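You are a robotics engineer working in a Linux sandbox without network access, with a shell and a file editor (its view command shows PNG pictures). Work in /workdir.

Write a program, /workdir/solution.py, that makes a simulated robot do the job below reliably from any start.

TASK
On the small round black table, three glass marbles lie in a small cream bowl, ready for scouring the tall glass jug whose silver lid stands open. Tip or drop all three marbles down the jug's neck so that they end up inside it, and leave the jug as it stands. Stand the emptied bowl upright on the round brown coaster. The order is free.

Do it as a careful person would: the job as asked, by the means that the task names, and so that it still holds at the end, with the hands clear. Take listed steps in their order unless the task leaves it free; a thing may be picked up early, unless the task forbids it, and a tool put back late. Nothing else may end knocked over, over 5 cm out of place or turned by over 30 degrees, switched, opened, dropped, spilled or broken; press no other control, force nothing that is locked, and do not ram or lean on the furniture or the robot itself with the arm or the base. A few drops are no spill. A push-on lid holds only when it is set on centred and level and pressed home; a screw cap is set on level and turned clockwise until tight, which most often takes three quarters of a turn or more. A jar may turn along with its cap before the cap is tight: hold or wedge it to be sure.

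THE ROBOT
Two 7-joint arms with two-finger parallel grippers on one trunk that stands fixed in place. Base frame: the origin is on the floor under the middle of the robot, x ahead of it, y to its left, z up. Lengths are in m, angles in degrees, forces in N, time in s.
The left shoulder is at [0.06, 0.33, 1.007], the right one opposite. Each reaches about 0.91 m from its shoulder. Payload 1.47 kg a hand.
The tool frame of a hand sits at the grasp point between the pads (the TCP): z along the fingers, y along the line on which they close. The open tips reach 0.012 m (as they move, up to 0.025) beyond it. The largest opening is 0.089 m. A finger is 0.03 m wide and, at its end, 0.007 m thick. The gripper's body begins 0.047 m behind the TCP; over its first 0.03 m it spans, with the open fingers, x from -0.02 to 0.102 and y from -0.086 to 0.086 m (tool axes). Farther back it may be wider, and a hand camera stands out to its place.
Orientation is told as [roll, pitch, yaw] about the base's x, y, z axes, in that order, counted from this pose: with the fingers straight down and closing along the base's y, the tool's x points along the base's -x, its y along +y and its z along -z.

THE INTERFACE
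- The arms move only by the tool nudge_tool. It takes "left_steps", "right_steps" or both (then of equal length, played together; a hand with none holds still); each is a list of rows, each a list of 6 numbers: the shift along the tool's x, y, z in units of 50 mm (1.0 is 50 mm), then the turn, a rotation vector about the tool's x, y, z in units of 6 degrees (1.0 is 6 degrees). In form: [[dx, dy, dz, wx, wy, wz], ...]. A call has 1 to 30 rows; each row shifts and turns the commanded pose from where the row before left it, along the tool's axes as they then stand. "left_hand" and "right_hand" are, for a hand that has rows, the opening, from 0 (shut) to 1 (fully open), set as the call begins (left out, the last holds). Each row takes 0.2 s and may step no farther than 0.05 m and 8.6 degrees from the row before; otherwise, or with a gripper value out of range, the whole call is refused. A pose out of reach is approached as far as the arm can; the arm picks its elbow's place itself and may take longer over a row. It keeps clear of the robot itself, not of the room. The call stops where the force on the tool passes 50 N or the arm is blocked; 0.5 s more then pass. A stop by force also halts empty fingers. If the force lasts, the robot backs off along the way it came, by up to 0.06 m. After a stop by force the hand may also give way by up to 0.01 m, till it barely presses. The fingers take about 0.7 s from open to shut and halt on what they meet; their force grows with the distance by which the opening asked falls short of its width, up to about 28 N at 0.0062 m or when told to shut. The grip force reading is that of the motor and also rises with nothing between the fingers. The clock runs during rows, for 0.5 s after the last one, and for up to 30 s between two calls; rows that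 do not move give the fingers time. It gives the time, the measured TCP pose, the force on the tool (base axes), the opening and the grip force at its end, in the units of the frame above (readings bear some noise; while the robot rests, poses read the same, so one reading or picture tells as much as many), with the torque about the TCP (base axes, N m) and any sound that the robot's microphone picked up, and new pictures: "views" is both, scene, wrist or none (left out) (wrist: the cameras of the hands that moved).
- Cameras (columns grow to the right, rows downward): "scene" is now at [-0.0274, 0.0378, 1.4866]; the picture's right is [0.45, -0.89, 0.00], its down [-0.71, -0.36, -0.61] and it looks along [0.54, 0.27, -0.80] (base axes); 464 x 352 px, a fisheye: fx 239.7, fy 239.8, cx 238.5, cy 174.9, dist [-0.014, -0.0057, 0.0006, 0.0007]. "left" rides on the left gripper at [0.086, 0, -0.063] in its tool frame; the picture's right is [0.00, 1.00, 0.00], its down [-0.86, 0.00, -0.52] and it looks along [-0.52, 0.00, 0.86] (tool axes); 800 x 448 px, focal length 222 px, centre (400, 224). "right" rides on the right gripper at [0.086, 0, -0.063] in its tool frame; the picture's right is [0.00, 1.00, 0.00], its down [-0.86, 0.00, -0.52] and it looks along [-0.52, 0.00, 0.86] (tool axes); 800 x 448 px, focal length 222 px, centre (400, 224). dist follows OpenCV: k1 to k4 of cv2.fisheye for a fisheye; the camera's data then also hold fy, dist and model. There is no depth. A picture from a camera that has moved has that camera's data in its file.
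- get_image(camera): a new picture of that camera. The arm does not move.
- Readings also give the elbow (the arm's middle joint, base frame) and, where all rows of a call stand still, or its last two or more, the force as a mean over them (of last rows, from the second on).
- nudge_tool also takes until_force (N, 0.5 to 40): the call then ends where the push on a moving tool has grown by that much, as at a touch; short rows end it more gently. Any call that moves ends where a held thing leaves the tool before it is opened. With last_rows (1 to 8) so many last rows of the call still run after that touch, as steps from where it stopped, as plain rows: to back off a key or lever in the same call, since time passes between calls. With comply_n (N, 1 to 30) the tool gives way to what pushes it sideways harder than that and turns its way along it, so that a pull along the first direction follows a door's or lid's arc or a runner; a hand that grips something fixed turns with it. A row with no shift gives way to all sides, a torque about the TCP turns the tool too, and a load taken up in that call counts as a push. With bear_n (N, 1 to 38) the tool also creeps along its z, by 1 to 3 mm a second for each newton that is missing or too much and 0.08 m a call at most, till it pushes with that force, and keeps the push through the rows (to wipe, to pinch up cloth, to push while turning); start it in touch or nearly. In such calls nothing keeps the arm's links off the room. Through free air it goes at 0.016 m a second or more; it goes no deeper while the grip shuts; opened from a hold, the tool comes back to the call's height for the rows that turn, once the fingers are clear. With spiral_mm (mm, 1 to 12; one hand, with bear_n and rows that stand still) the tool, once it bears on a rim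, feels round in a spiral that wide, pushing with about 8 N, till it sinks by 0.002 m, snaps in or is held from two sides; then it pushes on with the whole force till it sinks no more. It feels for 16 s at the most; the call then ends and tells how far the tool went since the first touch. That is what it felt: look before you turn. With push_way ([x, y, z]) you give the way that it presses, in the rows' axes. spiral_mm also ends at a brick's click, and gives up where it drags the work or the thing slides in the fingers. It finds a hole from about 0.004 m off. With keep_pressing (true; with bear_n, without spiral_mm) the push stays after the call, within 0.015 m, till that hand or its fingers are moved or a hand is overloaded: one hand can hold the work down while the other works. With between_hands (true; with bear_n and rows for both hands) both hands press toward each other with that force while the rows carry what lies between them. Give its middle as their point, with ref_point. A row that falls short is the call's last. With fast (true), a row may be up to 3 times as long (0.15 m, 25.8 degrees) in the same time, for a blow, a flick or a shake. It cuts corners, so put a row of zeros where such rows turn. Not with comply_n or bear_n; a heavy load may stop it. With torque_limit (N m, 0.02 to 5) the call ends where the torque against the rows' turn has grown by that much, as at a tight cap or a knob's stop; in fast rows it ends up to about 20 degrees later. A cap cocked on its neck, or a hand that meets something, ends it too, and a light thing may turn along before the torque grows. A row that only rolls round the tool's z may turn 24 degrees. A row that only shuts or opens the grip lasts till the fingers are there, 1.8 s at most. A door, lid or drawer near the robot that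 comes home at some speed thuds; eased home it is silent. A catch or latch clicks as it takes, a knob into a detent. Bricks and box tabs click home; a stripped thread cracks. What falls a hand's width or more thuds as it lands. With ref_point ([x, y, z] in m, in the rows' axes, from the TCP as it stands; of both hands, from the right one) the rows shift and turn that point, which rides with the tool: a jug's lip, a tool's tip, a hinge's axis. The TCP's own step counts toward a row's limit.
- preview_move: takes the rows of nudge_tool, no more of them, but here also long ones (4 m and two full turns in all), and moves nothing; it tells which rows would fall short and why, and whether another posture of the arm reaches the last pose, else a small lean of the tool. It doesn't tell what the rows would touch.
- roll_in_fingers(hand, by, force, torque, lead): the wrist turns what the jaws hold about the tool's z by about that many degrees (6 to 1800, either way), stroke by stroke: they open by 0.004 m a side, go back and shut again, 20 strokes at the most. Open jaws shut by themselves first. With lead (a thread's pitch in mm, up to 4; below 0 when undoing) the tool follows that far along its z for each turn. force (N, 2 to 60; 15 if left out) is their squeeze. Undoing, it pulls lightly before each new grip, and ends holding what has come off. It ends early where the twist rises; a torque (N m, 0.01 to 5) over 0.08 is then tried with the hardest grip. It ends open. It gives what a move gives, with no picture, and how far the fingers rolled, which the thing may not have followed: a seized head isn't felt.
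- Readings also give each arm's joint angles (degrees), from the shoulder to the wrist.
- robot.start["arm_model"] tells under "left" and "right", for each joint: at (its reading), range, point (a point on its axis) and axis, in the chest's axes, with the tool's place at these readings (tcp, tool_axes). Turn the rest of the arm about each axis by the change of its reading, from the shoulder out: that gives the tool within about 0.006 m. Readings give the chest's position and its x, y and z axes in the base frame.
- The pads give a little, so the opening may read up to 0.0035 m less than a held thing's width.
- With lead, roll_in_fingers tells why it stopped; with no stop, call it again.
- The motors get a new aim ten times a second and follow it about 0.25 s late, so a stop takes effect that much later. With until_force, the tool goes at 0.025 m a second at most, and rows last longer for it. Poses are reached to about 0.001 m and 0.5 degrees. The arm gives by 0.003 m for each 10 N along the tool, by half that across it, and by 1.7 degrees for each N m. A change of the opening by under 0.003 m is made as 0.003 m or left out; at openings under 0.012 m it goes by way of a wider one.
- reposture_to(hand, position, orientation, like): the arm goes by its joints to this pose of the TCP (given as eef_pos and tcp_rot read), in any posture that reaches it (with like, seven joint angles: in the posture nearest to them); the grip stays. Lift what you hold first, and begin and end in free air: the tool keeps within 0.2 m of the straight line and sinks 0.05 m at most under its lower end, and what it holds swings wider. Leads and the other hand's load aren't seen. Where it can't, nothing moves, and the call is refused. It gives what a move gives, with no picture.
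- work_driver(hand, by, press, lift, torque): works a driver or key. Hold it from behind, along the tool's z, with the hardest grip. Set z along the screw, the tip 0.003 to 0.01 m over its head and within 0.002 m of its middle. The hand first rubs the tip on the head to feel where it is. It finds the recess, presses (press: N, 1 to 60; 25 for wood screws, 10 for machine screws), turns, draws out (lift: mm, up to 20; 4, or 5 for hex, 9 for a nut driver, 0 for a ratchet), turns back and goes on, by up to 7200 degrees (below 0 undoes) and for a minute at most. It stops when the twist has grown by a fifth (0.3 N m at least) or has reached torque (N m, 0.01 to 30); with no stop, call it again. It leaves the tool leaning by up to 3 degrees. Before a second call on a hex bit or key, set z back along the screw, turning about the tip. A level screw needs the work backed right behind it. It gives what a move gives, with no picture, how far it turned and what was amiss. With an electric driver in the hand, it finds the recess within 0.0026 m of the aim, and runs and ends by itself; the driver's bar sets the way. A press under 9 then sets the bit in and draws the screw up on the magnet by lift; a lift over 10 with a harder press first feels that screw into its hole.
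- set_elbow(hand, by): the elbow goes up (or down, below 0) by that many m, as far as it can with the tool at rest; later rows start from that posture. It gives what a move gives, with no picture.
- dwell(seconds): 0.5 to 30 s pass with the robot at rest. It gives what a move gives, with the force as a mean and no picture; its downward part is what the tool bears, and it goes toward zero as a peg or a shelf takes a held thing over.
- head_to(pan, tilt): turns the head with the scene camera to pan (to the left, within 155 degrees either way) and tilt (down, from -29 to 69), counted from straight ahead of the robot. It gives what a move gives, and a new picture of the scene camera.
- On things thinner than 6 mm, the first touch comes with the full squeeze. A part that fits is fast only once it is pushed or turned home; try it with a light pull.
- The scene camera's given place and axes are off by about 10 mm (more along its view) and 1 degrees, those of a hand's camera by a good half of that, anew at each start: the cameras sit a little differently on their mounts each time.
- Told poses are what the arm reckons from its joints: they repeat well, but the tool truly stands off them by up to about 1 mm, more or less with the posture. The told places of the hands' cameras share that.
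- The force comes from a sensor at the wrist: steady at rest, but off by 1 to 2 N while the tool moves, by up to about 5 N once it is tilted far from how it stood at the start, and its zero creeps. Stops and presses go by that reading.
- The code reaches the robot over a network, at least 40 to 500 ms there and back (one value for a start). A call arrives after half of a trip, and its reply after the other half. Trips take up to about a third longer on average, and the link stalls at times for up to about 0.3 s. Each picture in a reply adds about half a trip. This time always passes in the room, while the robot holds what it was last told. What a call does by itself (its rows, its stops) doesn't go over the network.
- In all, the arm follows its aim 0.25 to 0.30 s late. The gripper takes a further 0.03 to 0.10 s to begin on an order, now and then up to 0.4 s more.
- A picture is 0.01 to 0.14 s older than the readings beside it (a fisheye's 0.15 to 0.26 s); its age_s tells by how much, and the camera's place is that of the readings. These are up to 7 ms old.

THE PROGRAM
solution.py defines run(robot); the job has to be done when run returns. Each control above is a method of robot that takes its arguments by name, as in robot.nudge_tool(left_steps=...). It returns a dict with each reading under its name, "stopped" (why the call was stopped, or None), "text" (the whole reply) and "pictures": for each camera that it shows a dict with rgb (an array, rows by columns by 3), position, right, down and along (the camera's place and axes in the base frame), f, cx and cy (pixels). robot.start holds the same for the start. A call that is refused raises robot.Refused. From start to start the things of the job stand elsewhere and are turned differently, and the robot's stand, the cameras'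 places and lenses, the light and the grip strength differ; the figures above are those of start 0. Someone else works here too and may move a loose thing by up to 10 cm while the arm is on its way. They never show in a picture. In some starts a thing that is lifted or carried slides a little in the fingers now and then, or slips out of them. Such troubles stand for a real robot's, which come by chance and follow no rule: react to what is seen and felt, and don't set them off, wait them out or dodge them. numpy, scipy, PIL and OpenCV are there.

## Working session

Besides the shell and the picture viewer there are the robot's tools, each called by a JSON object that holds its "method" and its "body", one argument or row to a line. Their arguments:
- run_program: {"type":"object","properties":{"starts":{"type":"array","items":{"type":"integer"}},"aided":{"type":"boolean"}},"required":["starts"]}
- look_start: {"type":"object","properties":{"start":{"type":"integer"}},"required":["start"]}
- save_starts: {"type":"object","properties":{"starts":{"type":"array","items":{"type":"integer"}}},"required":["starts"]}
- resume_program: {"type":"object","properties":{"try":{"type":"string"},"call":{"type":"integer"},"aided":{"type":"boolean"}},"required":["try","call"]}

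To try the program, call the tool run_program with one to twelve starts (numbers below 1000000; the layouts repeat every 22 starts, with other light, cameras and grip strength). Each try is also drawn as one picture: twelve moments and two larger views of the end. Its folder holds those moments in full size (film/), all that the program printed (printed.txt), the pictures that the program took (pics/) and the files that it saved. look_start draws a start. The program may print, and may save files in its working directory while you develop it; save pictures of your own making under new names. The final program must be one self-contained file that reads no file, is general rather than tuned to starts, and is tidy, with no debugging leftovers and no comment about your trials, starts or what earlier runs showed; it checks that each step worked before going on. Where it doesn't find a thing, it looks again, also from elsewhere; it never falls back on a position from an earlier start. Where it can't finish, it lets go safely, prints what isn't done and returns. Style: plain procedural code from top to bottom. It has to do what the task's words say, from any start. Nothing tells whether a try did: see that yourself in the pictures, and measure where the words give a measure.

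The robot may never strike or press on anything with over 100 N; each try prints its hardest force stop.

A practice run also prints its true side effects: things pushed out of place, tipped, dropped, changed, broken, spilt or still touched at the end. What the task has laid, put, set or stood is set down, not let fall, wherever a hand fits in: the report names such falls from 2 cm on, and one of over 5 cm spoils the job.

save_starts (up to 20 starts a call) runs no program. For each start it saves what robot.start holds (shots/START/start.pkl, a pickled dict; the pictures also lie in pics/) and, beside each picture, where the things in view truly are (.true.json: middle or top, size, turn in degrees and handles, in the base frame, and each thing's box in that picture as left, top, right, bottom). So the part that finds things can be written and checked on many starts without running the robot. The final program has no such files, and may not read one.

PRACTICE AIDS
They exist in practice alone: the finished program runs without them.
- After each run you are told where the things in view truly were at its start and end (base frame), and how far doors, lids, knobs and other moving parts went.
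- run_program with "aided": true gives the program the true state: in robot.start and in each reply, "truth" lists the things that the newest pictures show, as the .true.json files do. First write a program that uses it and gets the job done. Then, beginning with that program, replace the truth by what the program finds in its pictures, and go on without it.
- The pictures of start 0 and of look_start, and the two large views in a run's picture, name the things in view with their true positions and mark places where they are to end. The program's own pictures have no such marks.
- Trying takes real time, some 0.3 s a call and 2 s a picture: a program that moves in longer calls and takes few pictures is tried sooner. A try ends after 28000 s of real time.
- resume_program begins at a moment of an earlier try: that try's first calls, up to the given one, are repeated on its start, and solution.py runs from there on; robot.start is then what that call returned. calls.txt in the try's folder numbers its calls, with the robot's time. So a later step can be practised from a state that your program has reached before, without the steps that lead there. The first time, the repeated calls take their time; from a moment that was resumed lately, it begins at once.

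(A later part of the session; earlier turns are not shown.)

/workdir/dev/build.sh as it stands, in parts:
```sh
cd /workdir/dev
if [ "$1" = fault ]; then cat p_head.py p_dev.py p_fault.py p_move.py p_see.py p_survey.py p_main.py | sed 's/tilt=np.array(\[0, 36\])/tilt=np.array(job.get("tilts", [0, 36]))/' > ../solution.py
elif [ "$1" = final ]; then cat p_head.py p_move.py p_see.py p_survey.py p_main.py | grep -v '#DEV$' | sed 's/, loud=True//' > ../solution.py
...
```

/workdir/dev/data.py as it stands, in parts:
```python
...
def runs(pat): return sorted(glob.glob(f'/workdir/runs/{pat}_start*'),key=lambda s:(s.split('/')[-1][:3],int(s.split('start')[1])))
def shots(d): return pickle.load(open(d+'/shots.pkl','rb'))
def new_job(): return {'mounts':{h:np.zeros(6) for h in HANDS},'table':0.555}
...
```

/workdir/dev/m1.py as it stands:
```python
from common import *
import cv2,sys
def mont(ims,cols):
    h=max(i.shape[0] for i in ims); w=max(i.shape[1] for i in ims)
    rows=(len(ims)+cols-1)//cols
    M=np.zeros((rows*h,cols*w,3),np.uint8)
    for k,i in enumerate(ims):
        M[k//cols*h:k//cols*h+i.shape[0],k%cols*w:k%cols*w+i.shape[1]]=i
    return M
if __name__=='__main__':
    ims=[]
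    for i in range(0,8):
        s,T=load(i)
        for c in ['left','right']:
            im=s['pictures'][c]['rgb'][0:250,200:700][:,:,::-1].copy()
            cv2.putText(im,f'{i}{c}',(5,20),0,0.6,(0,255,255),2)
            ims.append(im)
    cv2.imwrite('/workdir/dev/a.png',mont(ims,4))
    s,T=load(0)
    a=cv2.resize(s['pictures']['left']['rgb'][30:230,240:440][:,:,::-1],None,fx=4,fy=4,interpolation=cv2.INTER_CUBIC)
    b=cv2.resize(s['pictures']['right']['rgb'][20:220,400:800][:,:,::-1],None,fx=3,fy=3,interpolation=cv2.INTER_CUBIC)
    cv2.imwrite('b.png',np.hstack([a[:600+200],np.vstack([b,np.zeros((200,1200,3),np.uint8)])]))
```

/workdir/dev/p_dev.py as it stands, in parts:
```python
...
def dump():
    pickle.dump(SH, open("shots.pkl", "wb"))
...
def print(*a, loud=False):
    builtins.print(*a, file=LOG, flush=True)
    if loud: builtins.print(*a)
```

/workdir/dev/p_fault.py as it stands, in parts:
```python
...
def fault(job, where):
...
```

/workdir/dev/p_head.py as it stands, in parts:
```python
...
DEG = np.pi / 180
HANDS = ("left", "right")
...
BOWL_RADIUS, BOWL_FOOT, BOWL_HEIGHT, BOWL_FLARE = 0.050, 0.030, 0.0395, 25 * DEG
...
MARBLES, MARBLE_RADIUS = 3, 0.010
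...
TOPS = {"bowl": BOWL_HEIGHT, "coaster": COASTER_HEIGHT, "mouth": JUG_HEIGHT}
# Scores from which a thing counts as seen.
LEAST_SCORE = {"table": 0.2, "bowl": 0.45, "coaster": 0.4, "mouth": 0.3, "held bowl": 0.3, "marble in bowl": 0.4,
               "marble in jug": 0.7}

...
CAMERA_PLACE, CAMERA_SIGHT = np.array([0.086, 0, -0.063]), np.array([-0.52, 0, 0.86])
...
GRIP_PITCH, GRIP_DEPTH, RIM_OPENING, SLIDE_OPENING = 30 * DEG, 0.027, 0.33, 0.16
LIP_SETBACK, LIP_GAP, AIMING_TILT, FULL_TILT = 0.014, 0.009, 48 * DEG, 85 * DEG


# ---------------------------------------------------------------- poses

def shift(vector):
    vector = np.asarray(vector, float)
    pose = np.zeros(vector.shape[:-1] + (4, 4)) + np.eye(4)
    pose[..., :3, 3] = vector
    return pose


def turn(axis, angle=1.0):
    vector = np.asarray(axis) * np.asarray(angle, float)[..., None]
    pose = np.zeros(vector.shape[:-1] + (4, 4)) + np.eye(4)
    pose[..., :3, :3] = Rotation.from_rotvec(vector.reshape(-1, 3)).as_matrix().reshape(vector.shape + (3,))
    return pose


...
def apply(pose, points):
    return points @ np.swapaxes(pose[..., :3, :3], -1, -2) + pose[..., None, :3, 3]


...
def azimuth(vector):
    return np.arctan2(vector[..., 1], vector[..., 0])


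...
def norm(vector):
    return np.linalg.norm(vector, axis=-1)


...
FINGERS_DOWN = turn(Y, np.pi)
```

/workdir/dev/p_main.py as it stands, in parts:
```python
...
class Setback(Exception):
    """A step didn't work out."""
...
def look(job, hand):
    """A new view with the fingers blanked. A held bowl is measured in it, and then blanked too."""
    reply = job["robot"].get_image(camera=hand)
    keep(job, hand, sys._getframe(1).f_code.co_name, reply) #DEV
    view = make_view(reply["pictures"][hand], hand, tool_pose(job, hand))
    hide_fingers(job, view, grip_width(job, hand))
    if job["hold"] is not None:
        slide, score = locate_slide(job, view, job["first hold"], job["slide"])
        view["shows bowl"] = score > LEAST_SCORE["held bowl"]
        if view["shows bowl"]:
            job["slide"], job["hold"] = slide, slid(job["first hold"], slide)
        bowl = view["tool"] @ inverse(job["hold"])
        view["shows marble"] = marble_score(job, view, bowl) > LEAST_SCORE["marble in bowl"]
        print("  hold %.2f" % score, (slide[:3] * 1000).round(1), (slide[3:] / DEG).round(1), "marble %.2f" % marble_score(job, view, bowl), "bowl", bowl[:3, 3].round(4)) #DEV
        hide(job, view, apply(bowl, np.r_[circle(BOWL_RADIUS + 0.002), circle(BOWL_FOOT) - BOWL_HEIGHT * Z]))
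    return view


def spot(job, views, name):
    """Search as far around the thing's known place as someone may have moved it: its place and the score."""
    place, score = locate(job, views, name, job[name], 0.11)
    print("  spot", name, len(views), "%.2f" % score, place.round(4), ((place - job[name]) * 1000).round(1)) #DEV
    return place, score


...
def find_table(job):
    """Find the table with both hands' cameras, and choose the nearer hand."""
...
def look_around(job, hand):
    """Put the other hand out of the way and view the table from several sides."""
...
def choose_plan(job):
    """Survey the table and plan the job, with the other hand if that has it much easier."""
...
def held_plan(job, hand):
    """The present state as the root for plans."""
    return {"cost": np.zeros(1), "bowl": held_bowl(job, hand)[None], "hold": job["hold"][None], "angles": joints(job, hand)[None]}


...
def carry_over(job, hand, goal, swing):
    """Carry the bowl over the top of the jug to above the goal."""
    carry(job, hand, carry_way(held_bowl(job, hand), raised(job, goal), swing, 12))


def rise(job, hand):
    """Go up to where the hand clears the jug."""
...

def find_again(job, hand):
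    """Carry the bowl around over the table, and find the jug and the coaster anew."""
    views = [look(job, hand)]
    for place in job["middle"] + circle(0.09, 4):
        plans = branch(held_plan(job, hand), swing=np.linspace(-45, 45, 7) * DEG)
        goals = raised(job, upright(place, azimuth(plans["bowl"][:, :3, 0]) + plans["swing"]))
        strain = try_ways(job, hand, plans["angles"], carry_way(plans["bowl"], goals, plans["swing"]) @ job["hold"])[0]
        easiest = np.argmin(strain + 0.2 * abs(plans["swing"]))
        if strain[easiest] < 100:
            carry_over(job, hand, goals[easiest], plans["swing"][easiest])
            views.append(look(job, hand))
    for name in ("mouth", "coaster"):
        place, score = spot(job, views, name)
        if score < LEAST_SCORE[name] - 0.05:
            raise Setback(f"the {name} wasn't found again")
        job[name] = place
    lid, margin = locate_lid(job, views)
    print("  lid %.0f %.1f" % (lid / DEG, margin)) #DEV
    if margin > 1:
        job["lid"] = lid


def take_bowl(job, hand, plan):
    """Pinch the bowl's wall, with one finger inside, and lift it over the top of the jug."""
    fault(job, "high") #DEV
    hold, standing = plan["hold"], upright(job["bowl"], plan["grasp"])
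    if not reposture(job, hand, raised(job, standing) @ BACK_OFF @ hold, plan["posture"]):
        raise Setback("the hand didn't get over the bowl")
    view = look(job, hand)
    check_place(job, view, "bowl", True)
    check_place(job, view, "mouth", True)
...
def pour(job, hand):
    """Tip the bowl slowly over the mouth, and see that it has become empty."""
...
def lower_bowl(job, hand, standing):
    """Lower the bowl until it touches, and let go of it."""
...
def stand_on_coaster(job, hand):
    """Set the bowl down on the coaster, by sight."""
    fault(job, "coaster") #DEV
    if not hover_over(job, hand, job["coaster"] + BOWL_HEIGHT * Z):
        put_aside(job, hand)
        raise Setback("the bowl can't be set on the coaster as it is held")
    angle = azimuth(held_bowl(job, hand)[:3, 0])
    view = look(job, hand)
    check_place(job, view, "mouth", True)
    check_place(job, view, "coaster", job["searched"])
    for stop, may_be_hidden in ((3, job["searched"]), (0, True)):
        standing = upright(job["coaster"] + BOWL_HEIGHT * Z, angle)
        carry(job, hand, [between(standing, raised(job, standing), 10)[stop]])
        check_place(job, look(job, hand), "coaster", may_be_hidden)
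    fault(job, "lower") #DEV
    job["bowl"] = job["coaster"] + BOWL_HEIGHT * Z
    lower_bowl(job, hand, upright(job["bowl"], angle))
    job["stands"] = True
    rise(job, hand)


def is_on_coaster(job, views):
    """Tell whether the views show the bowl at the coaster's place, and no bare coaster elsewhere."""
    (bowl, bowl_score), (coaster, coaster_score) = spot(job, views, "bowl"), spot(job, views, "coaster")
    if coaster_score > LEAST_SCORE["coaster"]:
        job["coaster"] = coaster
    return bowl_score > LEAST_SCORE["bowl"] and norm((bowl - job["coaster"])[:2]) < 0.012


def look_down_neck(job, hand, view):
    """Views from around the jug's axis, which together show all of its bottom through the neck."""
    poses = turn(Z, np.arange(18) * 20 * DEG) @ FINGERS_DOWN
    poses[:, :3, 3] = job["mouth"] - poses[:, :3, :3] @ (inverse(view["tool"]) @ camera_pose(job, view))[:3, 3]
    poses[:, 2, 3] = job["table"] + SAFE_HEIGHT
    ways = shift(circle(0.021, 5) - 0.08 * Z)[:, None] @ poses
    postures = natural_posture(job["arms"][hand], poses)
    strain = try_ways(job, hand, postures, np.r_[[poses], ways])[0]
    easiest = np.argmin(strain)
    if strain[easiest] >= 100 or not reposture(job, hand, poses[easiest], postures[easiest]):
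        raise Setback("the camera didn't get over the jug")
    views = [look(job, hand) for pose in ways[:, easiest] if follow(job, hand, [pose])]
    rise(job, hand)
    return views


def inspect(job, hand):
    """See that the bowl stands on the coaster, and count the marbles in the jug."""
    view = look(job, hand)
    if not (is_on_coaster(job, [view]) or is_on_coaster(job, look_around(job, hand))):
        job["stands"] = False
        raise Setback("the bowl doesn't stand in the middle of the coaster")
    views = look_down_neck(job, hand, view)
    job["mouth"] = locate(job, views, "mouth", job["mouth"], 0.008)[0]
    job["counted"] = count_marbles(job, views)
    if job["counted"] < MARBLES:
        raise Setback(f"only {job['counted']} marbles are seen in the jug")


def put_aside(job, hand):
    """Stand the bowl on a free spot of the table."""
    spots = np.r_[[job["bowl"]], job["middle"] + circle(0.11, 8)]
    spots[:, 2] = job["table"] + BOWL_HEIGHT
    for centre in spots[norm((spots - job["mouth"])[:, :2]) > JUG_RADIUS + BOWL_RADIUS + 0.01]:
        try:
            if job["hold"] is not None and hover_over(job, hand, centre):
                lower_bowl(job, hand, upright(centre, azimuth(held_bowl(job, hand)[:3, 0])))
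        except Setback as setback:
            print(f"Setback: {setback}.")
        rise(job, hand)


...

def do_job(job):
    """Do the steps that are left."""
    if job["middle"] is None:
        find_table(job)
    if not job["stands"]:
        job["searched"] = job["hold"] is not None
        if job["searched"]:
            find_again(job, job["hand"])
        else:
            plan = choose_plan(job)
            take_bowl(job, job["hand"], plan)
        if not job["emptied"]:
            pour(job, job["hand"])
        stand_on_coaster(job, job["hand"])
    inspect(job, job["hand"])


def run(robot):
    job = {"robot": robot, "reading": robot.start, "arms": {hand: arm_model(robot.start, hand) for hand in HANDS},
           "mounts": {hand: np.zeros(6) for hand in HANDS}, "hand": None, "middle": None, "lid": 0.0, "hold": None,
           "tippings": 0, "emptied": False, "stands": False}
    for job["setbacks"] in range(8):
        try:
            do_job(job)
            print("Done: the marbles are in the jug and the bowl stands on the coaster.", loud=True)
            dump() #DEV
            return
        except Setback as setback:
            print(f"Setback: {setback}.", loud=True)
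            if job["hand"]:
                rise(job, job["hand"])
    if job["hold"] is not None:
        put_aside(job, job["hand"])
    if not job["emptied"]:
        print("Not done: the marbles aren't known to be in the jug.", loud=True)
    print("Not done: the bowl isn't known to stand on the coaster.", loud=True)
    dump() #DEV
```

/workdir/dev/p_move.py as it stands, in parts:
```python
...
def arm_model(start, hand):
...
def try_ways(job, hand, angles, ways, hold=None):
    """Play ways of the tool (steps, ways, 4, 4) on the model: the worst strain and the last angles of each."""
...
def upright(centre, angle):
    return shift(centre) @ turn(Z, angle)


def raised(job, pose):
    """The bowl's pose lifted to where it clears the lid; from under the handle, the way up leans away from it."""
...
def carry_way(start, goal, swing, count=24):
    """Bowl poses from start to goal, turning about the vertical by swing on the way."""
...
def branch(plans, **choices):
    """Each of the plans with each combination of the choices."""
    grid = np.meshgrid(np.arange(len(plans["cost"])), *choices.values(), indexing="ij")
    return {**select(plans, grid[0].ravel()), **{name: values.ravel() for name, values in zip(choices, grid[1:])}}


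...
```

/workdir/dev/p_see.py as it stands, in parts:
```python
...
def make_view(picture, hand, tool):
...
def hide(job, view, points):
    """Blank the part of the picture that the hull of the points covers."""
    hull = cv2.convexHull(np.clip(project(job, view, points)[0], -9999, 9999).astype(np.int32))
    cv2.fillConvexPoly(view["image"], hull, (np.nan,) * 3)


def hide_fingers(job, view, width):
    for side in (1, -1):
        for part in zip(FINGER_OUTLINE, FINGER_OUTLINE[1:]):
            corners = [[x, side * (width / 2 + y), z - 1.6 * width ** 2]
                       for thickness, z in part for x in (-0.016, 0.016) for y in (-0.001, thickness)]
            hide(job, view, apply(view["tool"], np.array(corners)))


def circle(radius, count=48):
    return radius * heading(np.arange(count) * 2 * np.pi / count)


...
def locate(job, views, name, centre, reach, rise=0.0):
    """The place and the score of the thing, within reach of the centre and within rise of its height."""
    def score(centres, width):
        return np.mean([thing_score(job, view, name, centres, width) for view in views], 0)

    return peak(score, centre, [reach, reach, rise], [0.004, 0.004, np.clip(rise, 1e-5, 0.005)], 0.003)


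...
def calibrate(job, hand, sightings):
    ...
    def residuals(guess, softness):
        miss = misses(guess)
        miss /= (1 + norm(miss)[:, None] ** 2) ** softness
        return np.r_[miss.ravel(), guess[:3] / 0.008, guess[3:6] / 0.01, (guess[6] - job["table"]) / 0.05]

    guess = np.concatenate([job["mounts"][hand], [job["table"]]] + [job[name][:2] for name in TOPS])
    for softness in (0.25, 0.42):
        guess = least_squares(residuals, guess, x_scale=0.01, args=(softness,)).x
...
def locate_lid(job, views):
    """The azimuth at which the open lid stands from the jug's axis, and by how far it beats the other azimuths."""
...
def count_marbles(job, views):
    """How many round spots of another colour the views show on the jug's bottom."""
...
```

View /workdir/dev/a.png

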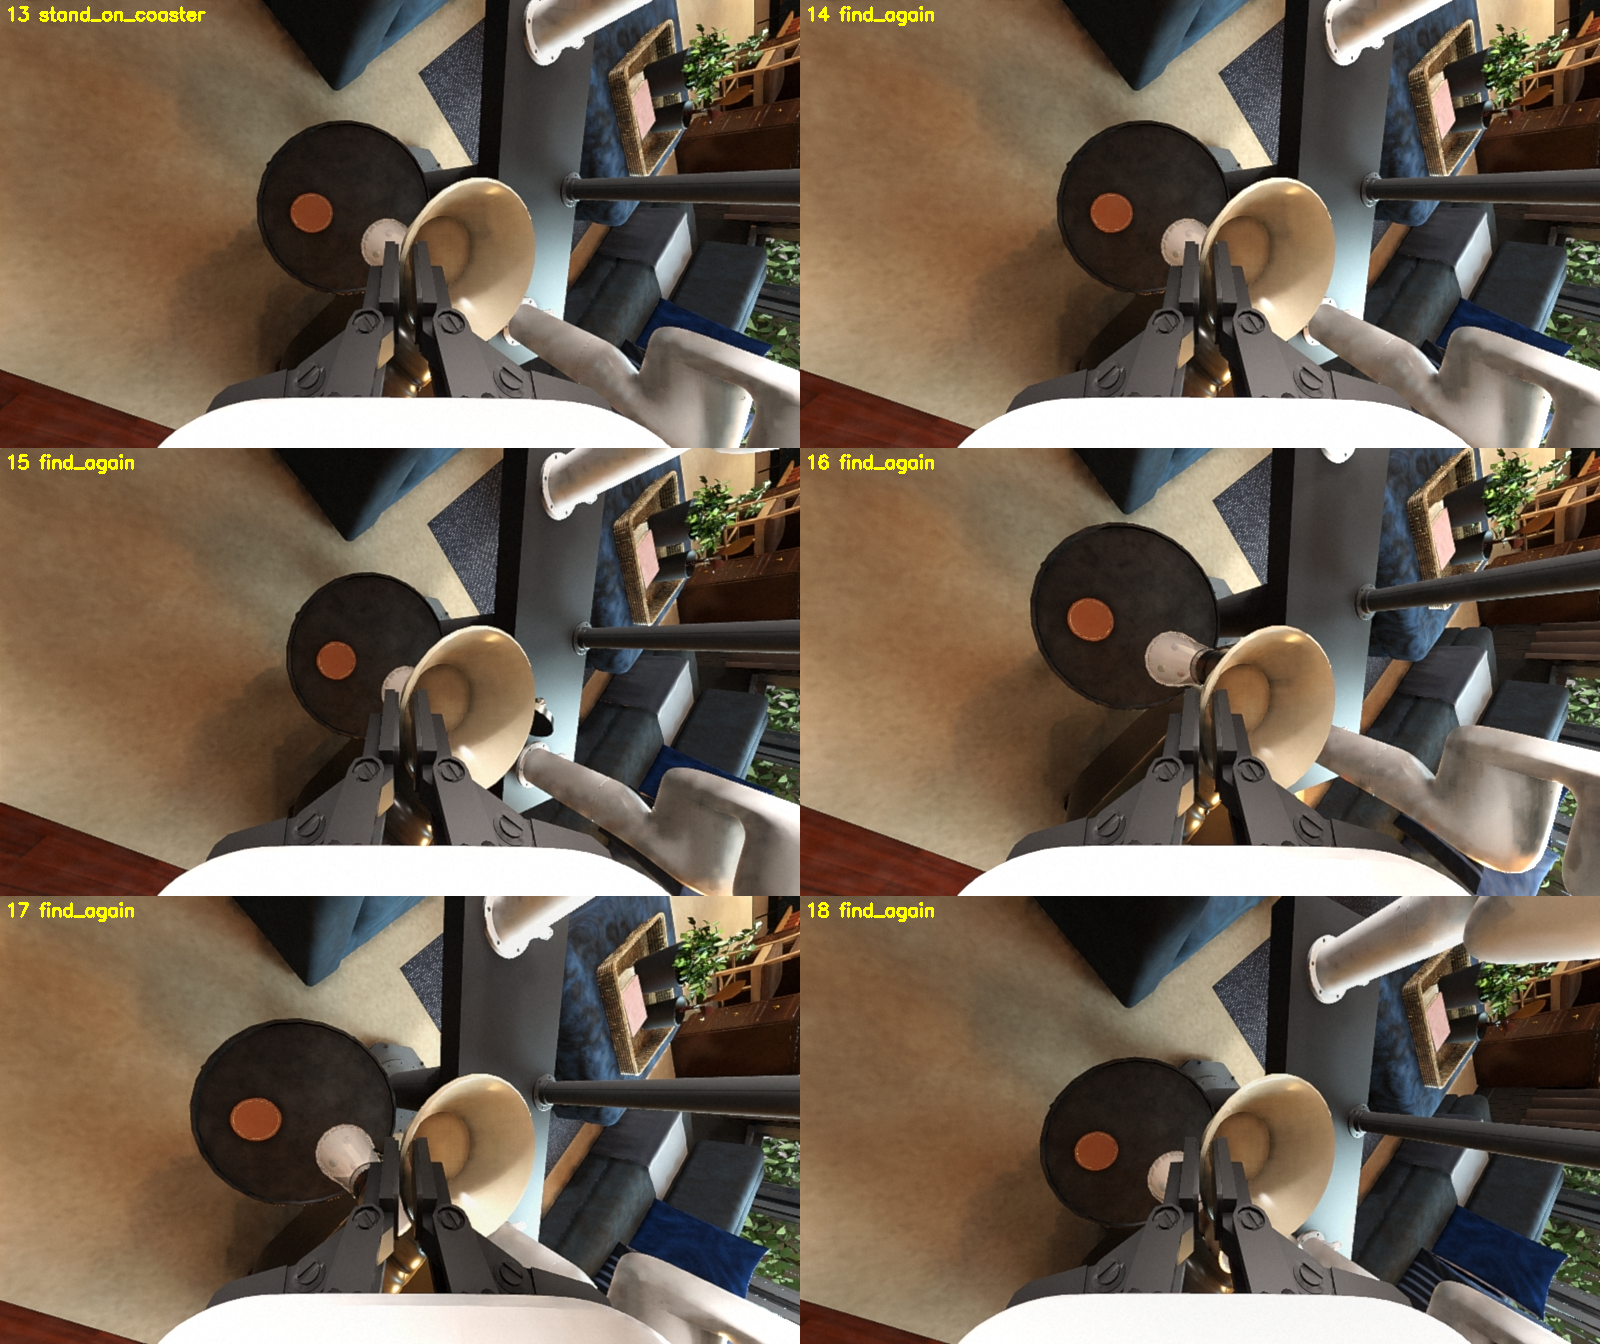

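```bash
cd /workdir && for s in 9 10 7; do echo "=== $s"; awk '/FAULT/{f=1} f' runs/011_start$s/log.txt | grep -v 'misses\|^   bowl\|^   coaster\|^   mouth' | cut -c1-190 | head -42; done; grep survey runs/011_start7/log.txt runs/011_start9/log.txt | cut -c1-200 | head -5
```

```text
=== 9
FAULT drop_end
   t89.7 r at [ 0.741 -0.162  0.629] err [0.5 0.2 0.1] 0.2deg F [0.6, -0.3, 1.2] w 0.0000 q [-152, -77, 146, 70, 97, 56, -73] 
Setback: the bowl isn't in the fingers.
   t93.5 r at [ 0.741 -0.162  1.044] err [ 0.1 -0.1 -1.5] 0.1deg F [0.6, -0.4, 1.0] w 0.0000 q [-144, -42, 125, 69, 72, 80, -43] 
   t94.3 l at [0.33  0.55  1.147] err [-0.2 -0.2 -0.1] 0.2deg F [0.0, 0.0, 0.0] w 0.0887 q [-40, -23, 0, 110, 0, 93, 141] 
   t96.3 r at [ 0.742 -0.161  1.045] err [0. 0. 0.] 0.0deg F [0.8, -0.2, 1.1] w 0.0887 q [-144, -42, 125, 69, 72, 80, -43] 
   t100.8 r at [0.49  0.008 1.046] err [ 0.4  0.4 -0.1] 0.4deg F [-1.0, 1.4, -0.6] w 0.0887 q [49, 35, -2, 56, -18, 109, -136] 
   t103.3 r at [ 0.443 -0.12   1.046] err [-0.1 -0.6 -0.2] 0.2deg F [0.7, -0.2, 0.9] w 0.0887 q [24, -26, 0, 139, 17, 44, -126] 
   t105.7 r at [ 0.576 -0.205  1.046] err [ 0.4 -0.8 -0.5] 0.2deg F [0.4, 0.1, 1.1] w 0.0887 q [-1, -2, 0, 118, 54, 59, -58] 
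   t107.8 r at [ 0.608 -0.039  1.046] err [ 0.3 -0.2 -0.3] 0.3deg F [0.1, 0.0, -0.1] w 0.0887 q [28, 32, 0, 61, 0, 87, -32] 
   t111.8 r at [ 0.468 -0.116  1.046] err [ 0.4 -0.1 -0.1] 0.3deg F [0.7, 2.5, 1.4] w 0.0887 q [36, -23, 3, 140, -55, 42, 125] 
   t114.2 r at [ 0.577 -0.229  1.046] err [0.5 0.  0.4] 0.2deg F [-0.7, -0.9, -0.3] w 0.0887 q [0, 24, 2, 73, 21, 100, 142] 
  table [ 0.573 -0.084  0.575] 0.41
survey right table 0.5557 ('bowl', [0.7293, -0.1312, 0.5952]) ('coaster', [-537898042.725, -8915165610.6724, 0.5607]) ('mouth', [0.5213, 0.0087, 0.8572]) lid 312 3.9 mount [-0.9  2.6  5.6 -1
costs right {}
Setback: no way for the arm was found.
   t120.7 r at [ 0.576 -0.229  1.046] err [-0.3  0.2 -0.4] 0.1deg F [-0.9, -0.9, -0.4] w 0.0887 q [0, 24, 2, 73, 21, 100, 142] 
   t121.5 l at [0.33  0.55  1.147] err [-0.1 -0.2 -0.1] 0.2deg F [-0.1, 0.4, 0.0] w 0.0887 q [-40, -23, 0, 110, 0, 93, 141] 
   t122.9 r at [ 0.576 -0.229  1.046] err [0. 0. 0.] 0.0deg F [-0.7, -1.0, -0.3] w 0.0887 q [0, 24, 2, 73, 21, 100, 142] 
   t129.1 r at [0.488 0.02  1.045] err [ 0.9  0.2 -0.6] 0.2deg F [-1.0, 1.5, -0.6] w 0.0887 q [48, 38, 1, 52, -20, 111, -135] 
   t131.8 r at [ 0.477 -0.139  1.046] err [-0.1 -0.8 -0.1] 0.3deg F [0.7, 0.5, 1.5] w 0.0887 q [24, -27, -4, 146, 50, 27, -109] 
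   t134.4 r at [ 0.644 -0.167  1.046] err [0.5 0.1 0.4] 0.3deg F [-0.7, -0.8, 0.2] w 0.0887 q [-7, 38, 10, 61, 38, 97, -69] 
   t136.0 r at [ 0.606 -0.027  1.045] err [ 0.7  0.4 -0.6] 0.2deg F [-0.5, 0.6, 0.3] w 0.0887 q [29, 33, 1, 58, -1, 89, -31] 
   t138.9 r at [0.504 0.    1.046] err [0.5 0.2 0.2] 0.1deg F [0.2, 3.0, 0.8] w 0.0887 q [56, 7, -3, 106, -51, 69, 64] 
   t140.6 r at [ 0.486 -0.186  1.045] err [-0.  -0.2 -0.3] 0.2deg F [0.9, 1.0, 1.1] w 0.0887 q [19, -25, 2, 139, -6, 39, 104] 
   t142.8 r at [ 0.574 -0.218  1.046] err [ 0.1 -0.3 -0.1] 0.1deg F [-0.7, -0.8, -0.4] w 0.0887 q [0, 24, 2, 74, 21, 100, 143] 
  table [ 0.572 -0.082  0.573] 0.30
survey right table 0.5547 ('bowl', [0.7299, -0.1315, 0.5942]) ('coaster', [84001987541.2313, 360355838452.6316, 0.5597]) ('mouth', [0.5217, 0.0091, 0.8562]) lid 310 4.8 mount [-0.5  2.2  4.6
costs right {}
Setback: no way for the arm was found.
   t150.3 r at [ 0.574 -0.218  1.046] err [-0.1  0.1  0. ] 0.1deg F [-0.7, -0.8, -0.2] w 0.0887 q [0, 24, 2, 74, 21, 100, 143] 
   t151.1 l at [0.33  0.55  1.147] err [-0.1 -0.2 -0.1] 0.2deg F [-0.4, 0.4, -0.1] w 0.0887 q [-40, -23, 0, 110, 0, 93, 141] 
   t152.4 r at [ 0.574 -0.218  1.046] err [0. 0. 0.] 0.0deg F [-0.8, -0.7, -0.3] w 0.0887 q [0, 24, 2, 74, 21, 100, 143] 
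   t158.7 r at [0.487 0.022 1.045] err [ 0.3  0.6 -0. ] 0.2deg F [-0.9, 1.5, -0.6] w 0.0887 q [49, 37, -1, 52, -19, 111, -136] 
   t161.4 r at [ 0.477 -0.136  1.045] err [ 0.1 -0.6 -0.1] 0.2deg F [0.8, 0.5, 1.6] w 0.0887 q [25, -27, -4, 146, 50, 26, -109] 
   t163.9 r at [ 0.644 -0.165  1.045] err [ 0.8 -0.8  0.5] 0.2deg F [-0.7, -0.9, 0.1] w 0.0887 q [-7, 38, 10, 62, 39, 96, -69] 
   t165.8 r at [ 0.605 -0.025  1.045] err [ 0.2 -0.  -0. ] 0.2deg F [0.2, 0.2, -0.4] w 0.0887 q [29, 33, 0, 58, 0, 89, -31] 
   t167.6 r at [ 0.617 -0.208  1.044] err [ 0.2 -0.4 -0.3] 0.3deg F [0.5, -0.3, 0.8] w 0.0887 q [0, 8, 4, 100, 28, 63, 13] 
   t170.0 r at [0.503 0.003 1.045] err [ 0.1 -0.1 -0. ] 0.3deg F [0.1, 2.9, 0.6] w 0.0887 q [54, 7, -1, 106, -51, 69, 64] 
   t171.8 r at [ 0.486 -0.184  1.044] err [ 0.5 -0.1 -0.4] 0.3deg F [0.9, 0.9, 0.8] w 0.0887 q [19, -25, 1, 139, -6, 39, 104] 
   t173.9 r at [ 0.573 -0.216  1.044] err [-0.  -0.3 -0.2] 0.2deg F [-0.8, -0.7, -0.3] w 0.0887 q [1, 24, 2, 74, 22, 100, 143] 
  table [ 0.572 -0.084  0.572] 0.27
=== 10
FAULT coaster_half
   t85.3 r at [ 0.538 -0.061  0.631] err [-0.7 -0.1  0.3] 0.2deg F [0.1, 0.3, -1.2] w 0.0074 q [-32, 76, 51, 113, -139, 27, 121] 
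   t89.0 r at [ 0.539 -0.061  0.606] err [-0.2  0.2 24.9] 0.2deg F [-0.5, 0.1, 0.0] w 0.0074 q [-32, 80, 50, 110, -142, 27, 121] stopped in row 15 (right hand): the force on the tool changed
touch -0.2
   t91.0 r at [ 0.538 -0.06   0.606] err [-0.9  0.2  0.1] 0.0deg F [-0.1, 0.5, 0.0] w 0.0289 q [-32, 80, 50, 110, -142, 28, 121] 
   t92.0 r at [ 0.538 -0.086  0.66 ] err [-0.4 -0.2 -0.6] 0.1deg F [-0.6, 0.1, 0.3] w 0.0289 q [-37, 71, 52, 118, -135, 25, 118] 
   t95.1 r at [ 0.537 -0.084  1.046] err [-0.6  1.7  0.5] 0.0deg F [-0.4, 0.1, -0.2] w 0.0289 q [-73, 42, 109, 126, -52, 42, 67] 
  spot bowl 1 0.97 [ 0.5439 -0.0139  0.6002] [-0.4 -0.  -0. ]
  spot coaster 1 0.38 [ 0.5805 -0.0097  0.5608] [36.1  4.2  0. ]
   t99.0 r at [0.414 0.169 1.046] err [ 0.  -0.  -0.1] 0.4deg F [-0.3, -0.3, 0.2] w 0.0289 q [54, 29, 0, 65, 0, 86, 134] 
   t100.2 r at [0.435 0.168 0.967] err [ 0.  -0.6  1.6] 0.4deg F [-0.5, -0.3, 1.2] w 0.0289 q [53, 31, 0, 74, 0, 75, 133] 
   t101.4 r at [0.421 0.188 0.964] err [-0.1 -0.1 -2. ] 0.4deg F [-0.6, 0.1, 0.2] w 0.0289 q [55, 34, 0, 71, 0, 76, 136] 
   t102.6 r at [0.396 0.181 0.966] err [-0.7 -0.1  0.3] 0.4deg F [-0.1, -0.3, 0.3] w 0.0289 q [56, 28, 1, 79, 0, 72, 136] 
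   t103.9 r at [0.398 0.156 0.965] err [ 1.  -0.1 -0.6] 0.4deg F [-0.3, 0.1, 0.0] w 0.0289 q [55, 24, 0, 86, 0, 70, 136] 
   t105.1 r at [0.421 0.149 0.966] err [0.2 0.1 0.4] 0.4deg F [-0.3, -0.1, -0.1] w 0.0289 q [53, 26, 0, 82, 0, 72, 133] 
   t106.5 r at [0.42  0.149 1.045] err [-0.5  0.1 -0.8] 0.0deg F [-0.5, 0.1, 0.1] w 0.0289 q [53, 26, 0, 69, 0, 85, 133] 
  marbles [1.  1.  1.  0.7] 0.61
Done: the marbles are in the jug and the bowl stands on the coaster.
=== 7
FAULT coaster_late
   t80.2 l at [0.453 0.02  0.631] err [-0.7 -0.1 -0.6] 0.1deg F [0.0, 0.1, -0.9] w 0.0076 q [27, 45, 6, 119, 106, 25, -111] 
   t84.4 l at [0.454 0.019 0.6  ] err [ 0.3 -0.3 18.3] 0.1deg F [-0.1, 0.7, 0.6] w 0.0076 q [27, 51, 5, 115, 109, 26, -114] stopped in row 18 (left hand): the force on the tool changed by as
touch -6.7
   t86.3 l at [0.454 0.019 0.6  ] err [-0.1 -0.1  0. ] 0.1deg F [-0.1, 0.1, 0.4] w 0.0288 q [27, 51, 5, 115, 109, 26, -114] 
   t87.4 l at [0.472 0.038 0.654] err [0.3 0.5 0. ] 0.0deg F [0.2, 0.1, 0.5] w 0.0288 q [25, 42, 4, 120, 98, 27, -105] 
   t90.5 l at [0.472 0.04  1.045] err [-0.4  2.3 -0.6] 0.1deg F [0.3, 0.1, 0.1] w 0.0288 q [24, -9, 0, 124, 40, 52, -36] 
  spot bowl 1 0.88 [ 0.4277 -0.0178  0.5999] [ 3.2  1.8 -0. ]
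  spot coaster 1 0.49 [ 0.3447 -0.0297  0.5604] [-79.7 -10.1  -0. ]
   t91.6 r at [ 0.33  -0.55   1.147] err [0.  0.  0.1] 0.1deg F [-0.4, 0.3, -0.4] w 0.0887 q [-38, -23, -1, 110, 0, 93, 141] 
   t93.6 l at [0.472 0.04  1.045] err [0. 0. 0.] 0.0deg F [0.2, 0.1, 0.4] w 0.0887 q [24, -9, 0, 123, 40, 52, -36] 
   t96.9 l at [0.517 0.09  1.045] err [ 0.1  0.5 -0.3] 0.2deg F [0.2, 0.1, 0.0] w 0.0887 q [4, 24, 7, 81, 38, 100, -161] 
   t98.7 l at [ 0.415 -0.014  1.046] err [-0.1 -0.1  0.8] 0.1deg F [-0.2, 0.3, 0.5] w 0.0887 q [40, 3, 4, 101, 0, 76, -136] 
   t101.1 l at [0.519 0.089 1.046] err [0.7 0.5 0.4] 0.2deg F [0.1, 0.2, 0.4] w 0.0887 q [22, -1, -11, 117, 53, 65, -63] 
   t104.7 l at [ 0.444 -0.117  1.046] err [ 0.1 -0.2  0.3] 0.3deg F [-0.6, 1.1, 0.7] w 0.0887 q [72, 38, -10, 61, -38, 101, 72] 
   t107.3 l at [0.433 0.112 1.045] err [-0.7  0.5 -0. ] 0.2deg F [-0.1, 0.1, 0.4] w 0.0887 q [30, -29, 0, 142, 0, 39, 90] 
  spot bowl 5 0.84 [ 0.4267 -0.0172  0.5998] [ 2.2  2.4 -0.1]
  spot coaster 5 0.59 [ 0.3448 -0.0287  0.5604] [ 0.1  1.  -0. ]
Setback: the bowl doesn't stand in the middle of the coaster.
   t108.8 l at [0.433 0.112 1.045] err [ 0.3 -0.5 -0. ] 0.2deg F [0.0, 0.2, 0.5] w 0.0887 q [31, -29, 0, 142, 0, 39, 90] 
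   t109.6 r at [ 0.33  -0.55   1.147] err [0.  0.1 0.1] 0.1deg F [0.2, 0.2, -0.3] w 0.0887 q [-38, -23, -1, 110, 0, 93, 141] 
   t111.0 l at [0.433 0.112 1.046] err [0. 0. 0.] 0.0deg F [-0.2, 0.2, 0.4] w 0.0887 q [31, -29, 0, 142, 0, 39, 90] 
   t116.8 l at [0.517 0.089 1.046] err [ 0.3 -0.3  0.5] 0.2deg F [0.2, -0.1, -0.1] w 0.0887 q [3, 23, 8, 82, 37, 100, -161] 
   t118.5 l at [ 0.415 -0.013  1.045] err [ 0.2  0.7 -0.3] 0.2deg F [-0.2, 0.3, 0.0] w 0.0887 q [40, 3, 4, 101, 0, 76, -136] 
   t120.9 l at [0.518 0.09  1.045] err [-0.1  1.  -0.4] 0.4deg F [0.1, 0.3, -0.2] w 0.0887 q [22, -1, -11, 117, 53, 65, -63] 
   t124.0 l at [ 0.373 -0.034  1.045] err [-0.1 -0.2 -0.3] 0.2deg F [-0.4, 0.6, 0.9] w 0.0887 q [58, -19, 2, 137, -56, 42, 46] 
   t126.5 l at [ 0.444 -0.117  1.045] err [-0.4 -0.3 -0.3] 0.2deg F [-0.5, 0.8, 0.5] w 0.0887 q [71, 38, -7, 61, -39, 101, 73] 
   t129.1 l at [0.433 0.112 1.046] err [-0.2  0.2  0.3] 0.1deg F [-0.1, 0.2, 0.6] w 0.0887 q [30, -29, 0, 142, 0, 39, 91] 
  table [0.467 0.    0.572] 0.47
survey left table 0.5549 ('bowl', [0.4265, -0.017, 0.5944]) ('coaster', [0.3441, -0.0278, 0.5599]) ('mouth', [0.5105, -0.087, 0.8564]) lid 230 4.9 mount [-1.7 11.9  6.2  3.9 -5.4  0.3]
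costs left {'left': np.float64(0.05357189429994055), 'right': np.float64(0.5043633231299858)}
   t138.3 l at [0.457 0.048 1.054] err [ 0.1 -0.3  0.2] 0.1deg F [0.1, 0.1, 0.6] w 0.0887 q [29, -19, 0, 134, 37, 39, -18] 
  spot bowl 1 0.90 [ 0.4257 -0.0202  0.5944] [-0.8 -3.2 -0. ]
  spot mouth 1 0.69 [ 0.5104 -0.0888  0.8564] [-0.1 -1.8 -0.1]
   t141.7 l at [0.457 0.048 0.65 ] err [ 0.1 -0.4 -0.7] 0.1deg F [0.0, 0.2, 0.7] w 0.0295 q [38, 40, -6, 126, 128, 30, -114] 
  near bowl 0.84 [-0.8  2.7  0. ]
refit left table 0.5550 ('bowl', [0.4264, -0.017, 0.5945]) ('coaster', [0.3441, -0.0278, 0.56]) ('mouth', [0.5105, -0.0869, 0.8565]) mount [-2.  11.7  6.1  3.7 -4.8  0.3]
   t144.8 l at [0.445 0.03  0.606] err [-1.  -0.2  0.5] 0.4deg F [0.0, -0.2, 0.5] w 0.0295 q [40, 48, -6, 122, 136, 33, -119] 
   t146.4 l at [0.445 0.03  0.606] err [0. 0. 0.] 0.0deg F [0.0, -0.1, 0.6] w 0.0148 q [40, 48, -6, 122, 136, 33, -119] 
   t148.3 l at [0.444 0.026 0.597] err [-0.  -0.5  0.1] 0.1deg F [0.0, 0.1, 0.6] w 0.0148 q [41, 50, -6, 120, 137, 32, -120] 
   t149.9 l at [0.444 0.026 0.597] err [0.  0.  0.4] 0.1deg F [0.0, 0.0, 2.1] w 0.0085 q [41, 50, -6, 120, 137, 32, -119] 
   t150.9 l at [0.444 0.027 0.626] err [-0.1  1.1 -0.9] 0.2deg F [0.2, 0.1, -0.9] w 0.0085 q [41, 44, -6, 123, 135, 30, -117] 
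runs/011_start7/log.txt:survey left table 0.5544 ('bowl', [0.4891, 0.0992, 0.5939]) ('coaster', [0.3445, -0.0285, 0.5594]) ('mouth', [0.493, -0.0769, 0.8559]) lid 232 6.2 mount [-2.  11.4  4.3  2.5 -5
runs/011_start7/log.txt:survey left table 0.5549 ('bowl', [0.4265, -0.017, 0.5944]) ('coaster', [0.3441, -0.0278, 0.5599]) ('mouth', [0.5105, -0.087, 0.8564]) lid 230 4.9 mount [-1.7 11.9  6.2  3.9 -5
runs/011_start9/log.txt:survey right table 0.5556 ('bowl', [0.5377, -0.1795, 0.5951]) ('coaster', [0.7225, -0.1188, 0.5606]) ('mouth', [0.523, 0.0067, 0.8571]) lid 310 5.4 mount [-0.8  2.4 12.5 -1.7  
runs/011_start9/log.txt:survey right table 0.5557 ('bowl', [0.7293, -0.1312, 0.5952]) ('coaster', [-537898042.725, -8915165610.6724, 0.5607]) ('mouth', [0.5213, 0.0087, 0.8572]) lid 312 3.9 mount [-0.
runs/011_start9/log.txt:survey right table 0.5547 ('bowl', [0.7299, -0.1315, 0.5942]) ('coaster', [84001987541.2313, 360355838452.6316, 0.5597]) ('mouth', [0.5217, 0.0091, 0.8562]) lid 310 4.8 mount [
```

```bash
cd /workdir/dev && cat > e16.py <<'EOF'
from data import *
import re
from multiprocessing import Pool
def one(d):
    L=open(d+'/log.txt').read(); S=shots(d)
    m=re.search(r"refit (\w+) table (\S+) \('bowl', (.*?)\) \('coaster', (.*?)\) \('mouth', (.*?)\) mount \[(.*?)\]",L)
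    job=new_job(); job['table']=float(m[2]); job['mounts'][m[1]]=np.array(m[6].split(),float)/1000
    job['coaster']=np.array(eval(m[4])); 
    out=[]
    for s in S:
        if s['tag'] not in('inspect',): continue
        v=make_view(s['pic'],s['hand'],s['tool']); hide_fingers(job,v,s['width'])
        b,sb=locate(job,[v],'bowl',job['coaster']+BOWL_HEIGHT*Z,0.11)
        c0,s0=locate(job,[v],'coaster',b-BOWL_HEIGHT*Z,0.11)
        hide(job,v,b+np.r_[circle(BOWL_RADIUS+0.002),circle(BOWL_FOOT)-BOWL_HEIGHT*Z])
        c,s1=locate(job,[v],'coaster',b-BOWL_HEIGHT*Z,0.11)
        out.append('%s b %.2f %.0f | plain %.2f %.0f | masked %.2f %.0f'%(d[14:],sb,norm((b-job['coaster'])[:2])*1000,s0,norm((c0-b)[:2])*1000,s1,norm((c-b)[:2])*1000))
        break
    return out
if __name__=='__main__':
    for o in Pool(4).map(one,runs('00[89]')+runs('01[01]')):
        for l in o: print(l)
EOF
python e16.py
```

```text
010_start113 b 0.92 2 | plain 0.13 5 | masked 0.03 112
010_start114 b 0.94 4 | plain 0.20 16 | masked 0.08 149
010_start115 b 0.99 4 | plain 0.22 14 | masked 0.05 76
010_start116 b 0.92 3 | plain 0.24 5 | masked 0.08 11
010_start117 b 0.97 4 | plain 0.18 14 | masked 0.13 140
010_start118 b 0.98 2 | plain 0.21 5 | masked 0.07 163
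010_start119 b 0.91 2 | plain 0.19 22 | masked 0.09 122
010_start120 b 0.95 4 | plain 0.21 6 | masked 0.05 149
010_start121 b 0.89 3 | plain 0.16 7 | masked 0.09 135
010_start122 b 0.98 1 | plain 0.18 3 | masked 0.04 117
011_start0 b 0.96 1 | plain 0.20 6 | masked 0.08 149
011_start2 b 0.98 3 | plain 0.20 11 | masked 0.07 140
011_start3 b 0.97 5 | plain 0.20 15 | masked 0.03 119
011_start4 b 0.97 2 | plain 0.19 8 | masked 0.07 145
011_start5 b 0.96 2 | plain 0.23 2 | masked 0.04 79
011_start7 b 0.88 84 | plain 0.49 84 | masked 0.49 84
011_start8 b 0.92 2 | plain 0.20 18 | masked 0.07 12
011_start10 b 0.97 36 | plain 0.38 37 | masked 0.46 37
011_start11 b 0.96 1 | plain 0.22 19 | masked 0.11 139
```

```bash
cd /workdir/dev && mkdir -p old/v11 && cp p_*.py old/v11/ && python - <<'EOF'
def sub(path, old, new):
    s=open(path).read(); assert s.count(old)==1,(path,old,s.count(old)); open(path,'w').write(s.replace(old,new))
# 1 prior on all places
sub('p_see.py','''        return np.r_[miss.ravel(), guess[:3] / 0.008, guess[3:6] / 0.01, (guess[6] - job["table"]) / 0.05]

    guess = np.concatenate([job["mounts"][hand], [job["table"]]] + [job[name][:2] for name in TOPS])
''','''        return np.r_[miss.ravel(), guess[:3] / 0.008, guess[3:6] / 0.01, (guess[6:] - known[6:]) / 0.05]

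    guess = known = np.concatenate([job["mounts"][hand], [job["table"]]] + [job[name][:2] for name in TOPS])
''')
sub('p_see.py','''def circle(radius, count=48):''','''def hide_bowl(job, view, bowl):
    hide(job, view, apply(bowl, np.r_[circle(BOWL_RADIUS + 0.002), circle(BOWL_FOOT) - BOWL_HEIGHT * Z]))


def circle(radius, count=48):''')
sub('p_main.py','''        hide(job, view, apply(bowl, np.r_[circle(BOWL_RADIUS + 0.002), circle(BOWL_FOOT) - BOWL_HEIGHT * Z]))
''','''        hide_bowl(job, view, bowl)
''')
sub('p_head.py','''LEAST_SCORE = {"table": 0.2, "bowl": 0.45, "coaster": 0.4, "mouth": 0.3, "held bowl": 0.3, "marble in bowl": 0.4,
               "marble in jug": 0.7}''','''LEAST_SCORE = {"table": 0.2, "bowl": 0.45, "coaster": 0.4, "part of coaster": 0.25, "mouth": 0.3, "held bowl": 0.3,
               "marble in bowl": 0.4, "marble in jug": 0.7}''')
s=open('p_main.py').read()
a=s.index('def find_again'); b=s.index('def take_bowl')
s=s[:a]+'''def look_from_above(job, hand, centre):
    """Views from around the centre, with the camera so placed that the held bowl doesn't hide it."""
    views = []
    for place in centre + apply(turn(Z, job["setbacks"]), circle(0.05, 3)):
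        plans = branch(held_plan(job, hand), swing=np.linspace(-90, 90, 13) * DEG)
        goals = upright(place, azimuth(plans["bowl"][:, :3, 0]) + plans["swing"])
        goals = raised(job, goals @ shift(-apply(job["hold"], CAMERA_PLACE[None])[0] * [1, 1, 0]) @ shift(0.3 * Z))
        strain = try_ways(job, hand, plans["angles"], carry_way(plans["bowl"], goals, plans["swing"]) @ job["hold"])[0]
        easiest = np.argmin(strain + 0.2 * abs(plans["swing"]))
        if strain[easiest] < 100:
            carry_over(job, hand, goals[easiest], plans["swing"][easiest])
            views.append(look(job, hand))
    return views or [look(job, hand)]


def find_again(job, hand):
    """Find the jug and the coaster anew, with the bowl in the hand."""
    for name in ("mouth", "coaster"):
        views = look_from_above(job, hand, job[name])
        place, score = spot(job, views, name)
        if score < LEAST_SCORE[name]:
            raise Setback(f"the {name} wasn't found again")
        job[name] = place
        if name == "mouth":
            lid, margin = locate_lid(job, views)
            print("  lid %.0f %.1f (was %.0f)" % (lid / DEG, margin, job["lid"] / DEG)) #DEV
            job["lid"] = lid if margin > 1 else job["lid"]


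'''+s[b:]
a=s.index('    fault(job, "lower") #DEV'); b=s.index('def look_down_neck')
s=s[:a]+'''    fault(job, "lower") #DEV
    lower_bowl(job, hand, upright(job["coaster"] + BOWL_HEIGHT * Z, angle))
    rise(job, hand)
    job["stands"] = is_on_coaster(job, [look(job, hand)])
    if not job["stands"]:
        raise Setback("the bowl isn't seen in the middle of the coaster")


def is_on_coaster(job, views):
    """Tell whether the views show the bowl at the coaster's place, and no part of the coaster elsewhere."""
    bowl, score = locate(job, views, "bowl", job["coaster"] + BOWL_HEIGHT * Z, 0.11)
    print("  on coaster %.2f" % score, ((bowl - job["coaster"]) * 1000).round(1)) #DEV
    if score < LEAST_SCORE["bowl"]:
        return False
    for view in views:
        hide_bowl(job, view, shift(bowl))
    coaster, score = spot(job, views, "coaster")
    if score > LEAST_SCORE["part of coaster"]:
        job["coaster"] = coaster
    return norm((bowl - job["coaster"])[:2]) < 0.012


'''+s[b:]
s=s.replace('''def look_down_neck(job, hand, view):
    """Views from around the jug's axis, which together show all of its bottom through the neck."""
    poses = turn(Z, np.arange(18) * 20 * DEG) @ FINGERS_DOWN
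''','''def look_down_neck(job, hand):
    """Views from around the jug's axis, which together show all of its bottom through the neck."""
    view = look(job, hand)
    poses = turn(Z, np.arange(18) * 20 * DEG) @ FINGERS_DOWN
''')
a=s.index('def inspect'); b=s.index('def put_aside')
s=s[:a]+'''def check_marbles(job, hand):
    """Count the marbles in the jug."""
    views = look_down_neck(job, hand)
    job["mouth"] = locate(job, views, "mouth", job["mouth"], 0.008)[0]
    job["counted"] = count_marbles(job, views)
    if job["counted"] < MARBLES:
        raise Setback(f"only {job['counted']} of the marbles are seen in the jug")


'''+s[b:]
a=s.index('def do_job')
s=s[:a]+'''def do_job(job):
    """Do the steps that are left."""
    if job["middle"] is None:
        find_table(job)
    if job["emptied"] and job["hold"] is None:
        job["stands"] = is_on_coaster(job, look_around(job, job["hand"]))
    if not job["stands"]:
        job["searched"] = job["hold"] is not None
        if job["searched"]:
            find_again(job, job["hand"])
        else:
            plan = choose_plan(job)
            take_bowl(job, job["hand"], plan)
        if not job["emptied"]:
            pour(job, job["hand"])
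        stand_on_coaster(job, job["hand"])
    check_marbles(job, job["hand"])


def run(robot):
    job = {"robot": robot, "reading": robot.start, "arms": {hand: arm_model(robot.start, hand) for hand in HANDS},
           "mounts": {hand: np.zeros(6) for hand in HANDS}, "hand": None, "middle": None, "lid": 0.0, "hold": None,
           "setbacks": 0, "tippings": 0, "emptied": False, "stands": False, "counted": 0}
    while job["setbacks"] < MOST_SETBACKS:
        try:
            do_job(job)
            print("Done: the marbles are in the jug and the bowl stands on the coaster.", loud=True)
            dump() #DEV
            return
        except Setback as setback:
            print(f"Setback: {setback}.", loud=True)
            job["setbacks"] += 1
            if job["hand"]:
                rise(job, job["hand"])
    if job["hold"] is not None:
        put_aside(job, job["hand"])
    if job["counted"] < MARBLES:
        print(f"Not done: {MARBLES - job['counted']} of the marbles haven't been seen in the jug.", loud=True)
    if not job["stands"]:
        print("Not done: the bowl doesn't stand on the coaster.", loud=True)
    dump() #DEV
'''
open('p_main.py','w').write(s)
sub('p_head.py','''LIP_SETBACK, LIP_GAP, AIMING_TILT, FULL_TILT = 0.014, 0.009, 48 * DEG, 85 * DEG
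''','''LIP_SETBACK, LIP_GAP, AIMING_TILT, FULL_TILT = 0.014, 0.009, 48 * DEG, 85 * DEG

MOST_SETBACKS = 8
''')
EOF
grep -n 'job\["bowl"\]' p_main.py
```

```text
211:    hold, standing = plan["hold"], upright(job["bowl"], plan["grasp"])
221:    place, score = locate(job, [view], "bowl", job["bowl"], 0.02, 0.01)
222:    print("  near bowl %.2f" % score, ((place - job["bowl"]) * 1000).round(1)) #DEV
223:    if score < LEAST_SCORE["bowl"] or norm((place - job["bowl"])[:2]) > 0.01:
228:    standing = upright(job["bowl"], plan["grasp"])
368:    spots = np.r_[[job["bowl"]], job["middle"] + circle(0.11, 8)]
```

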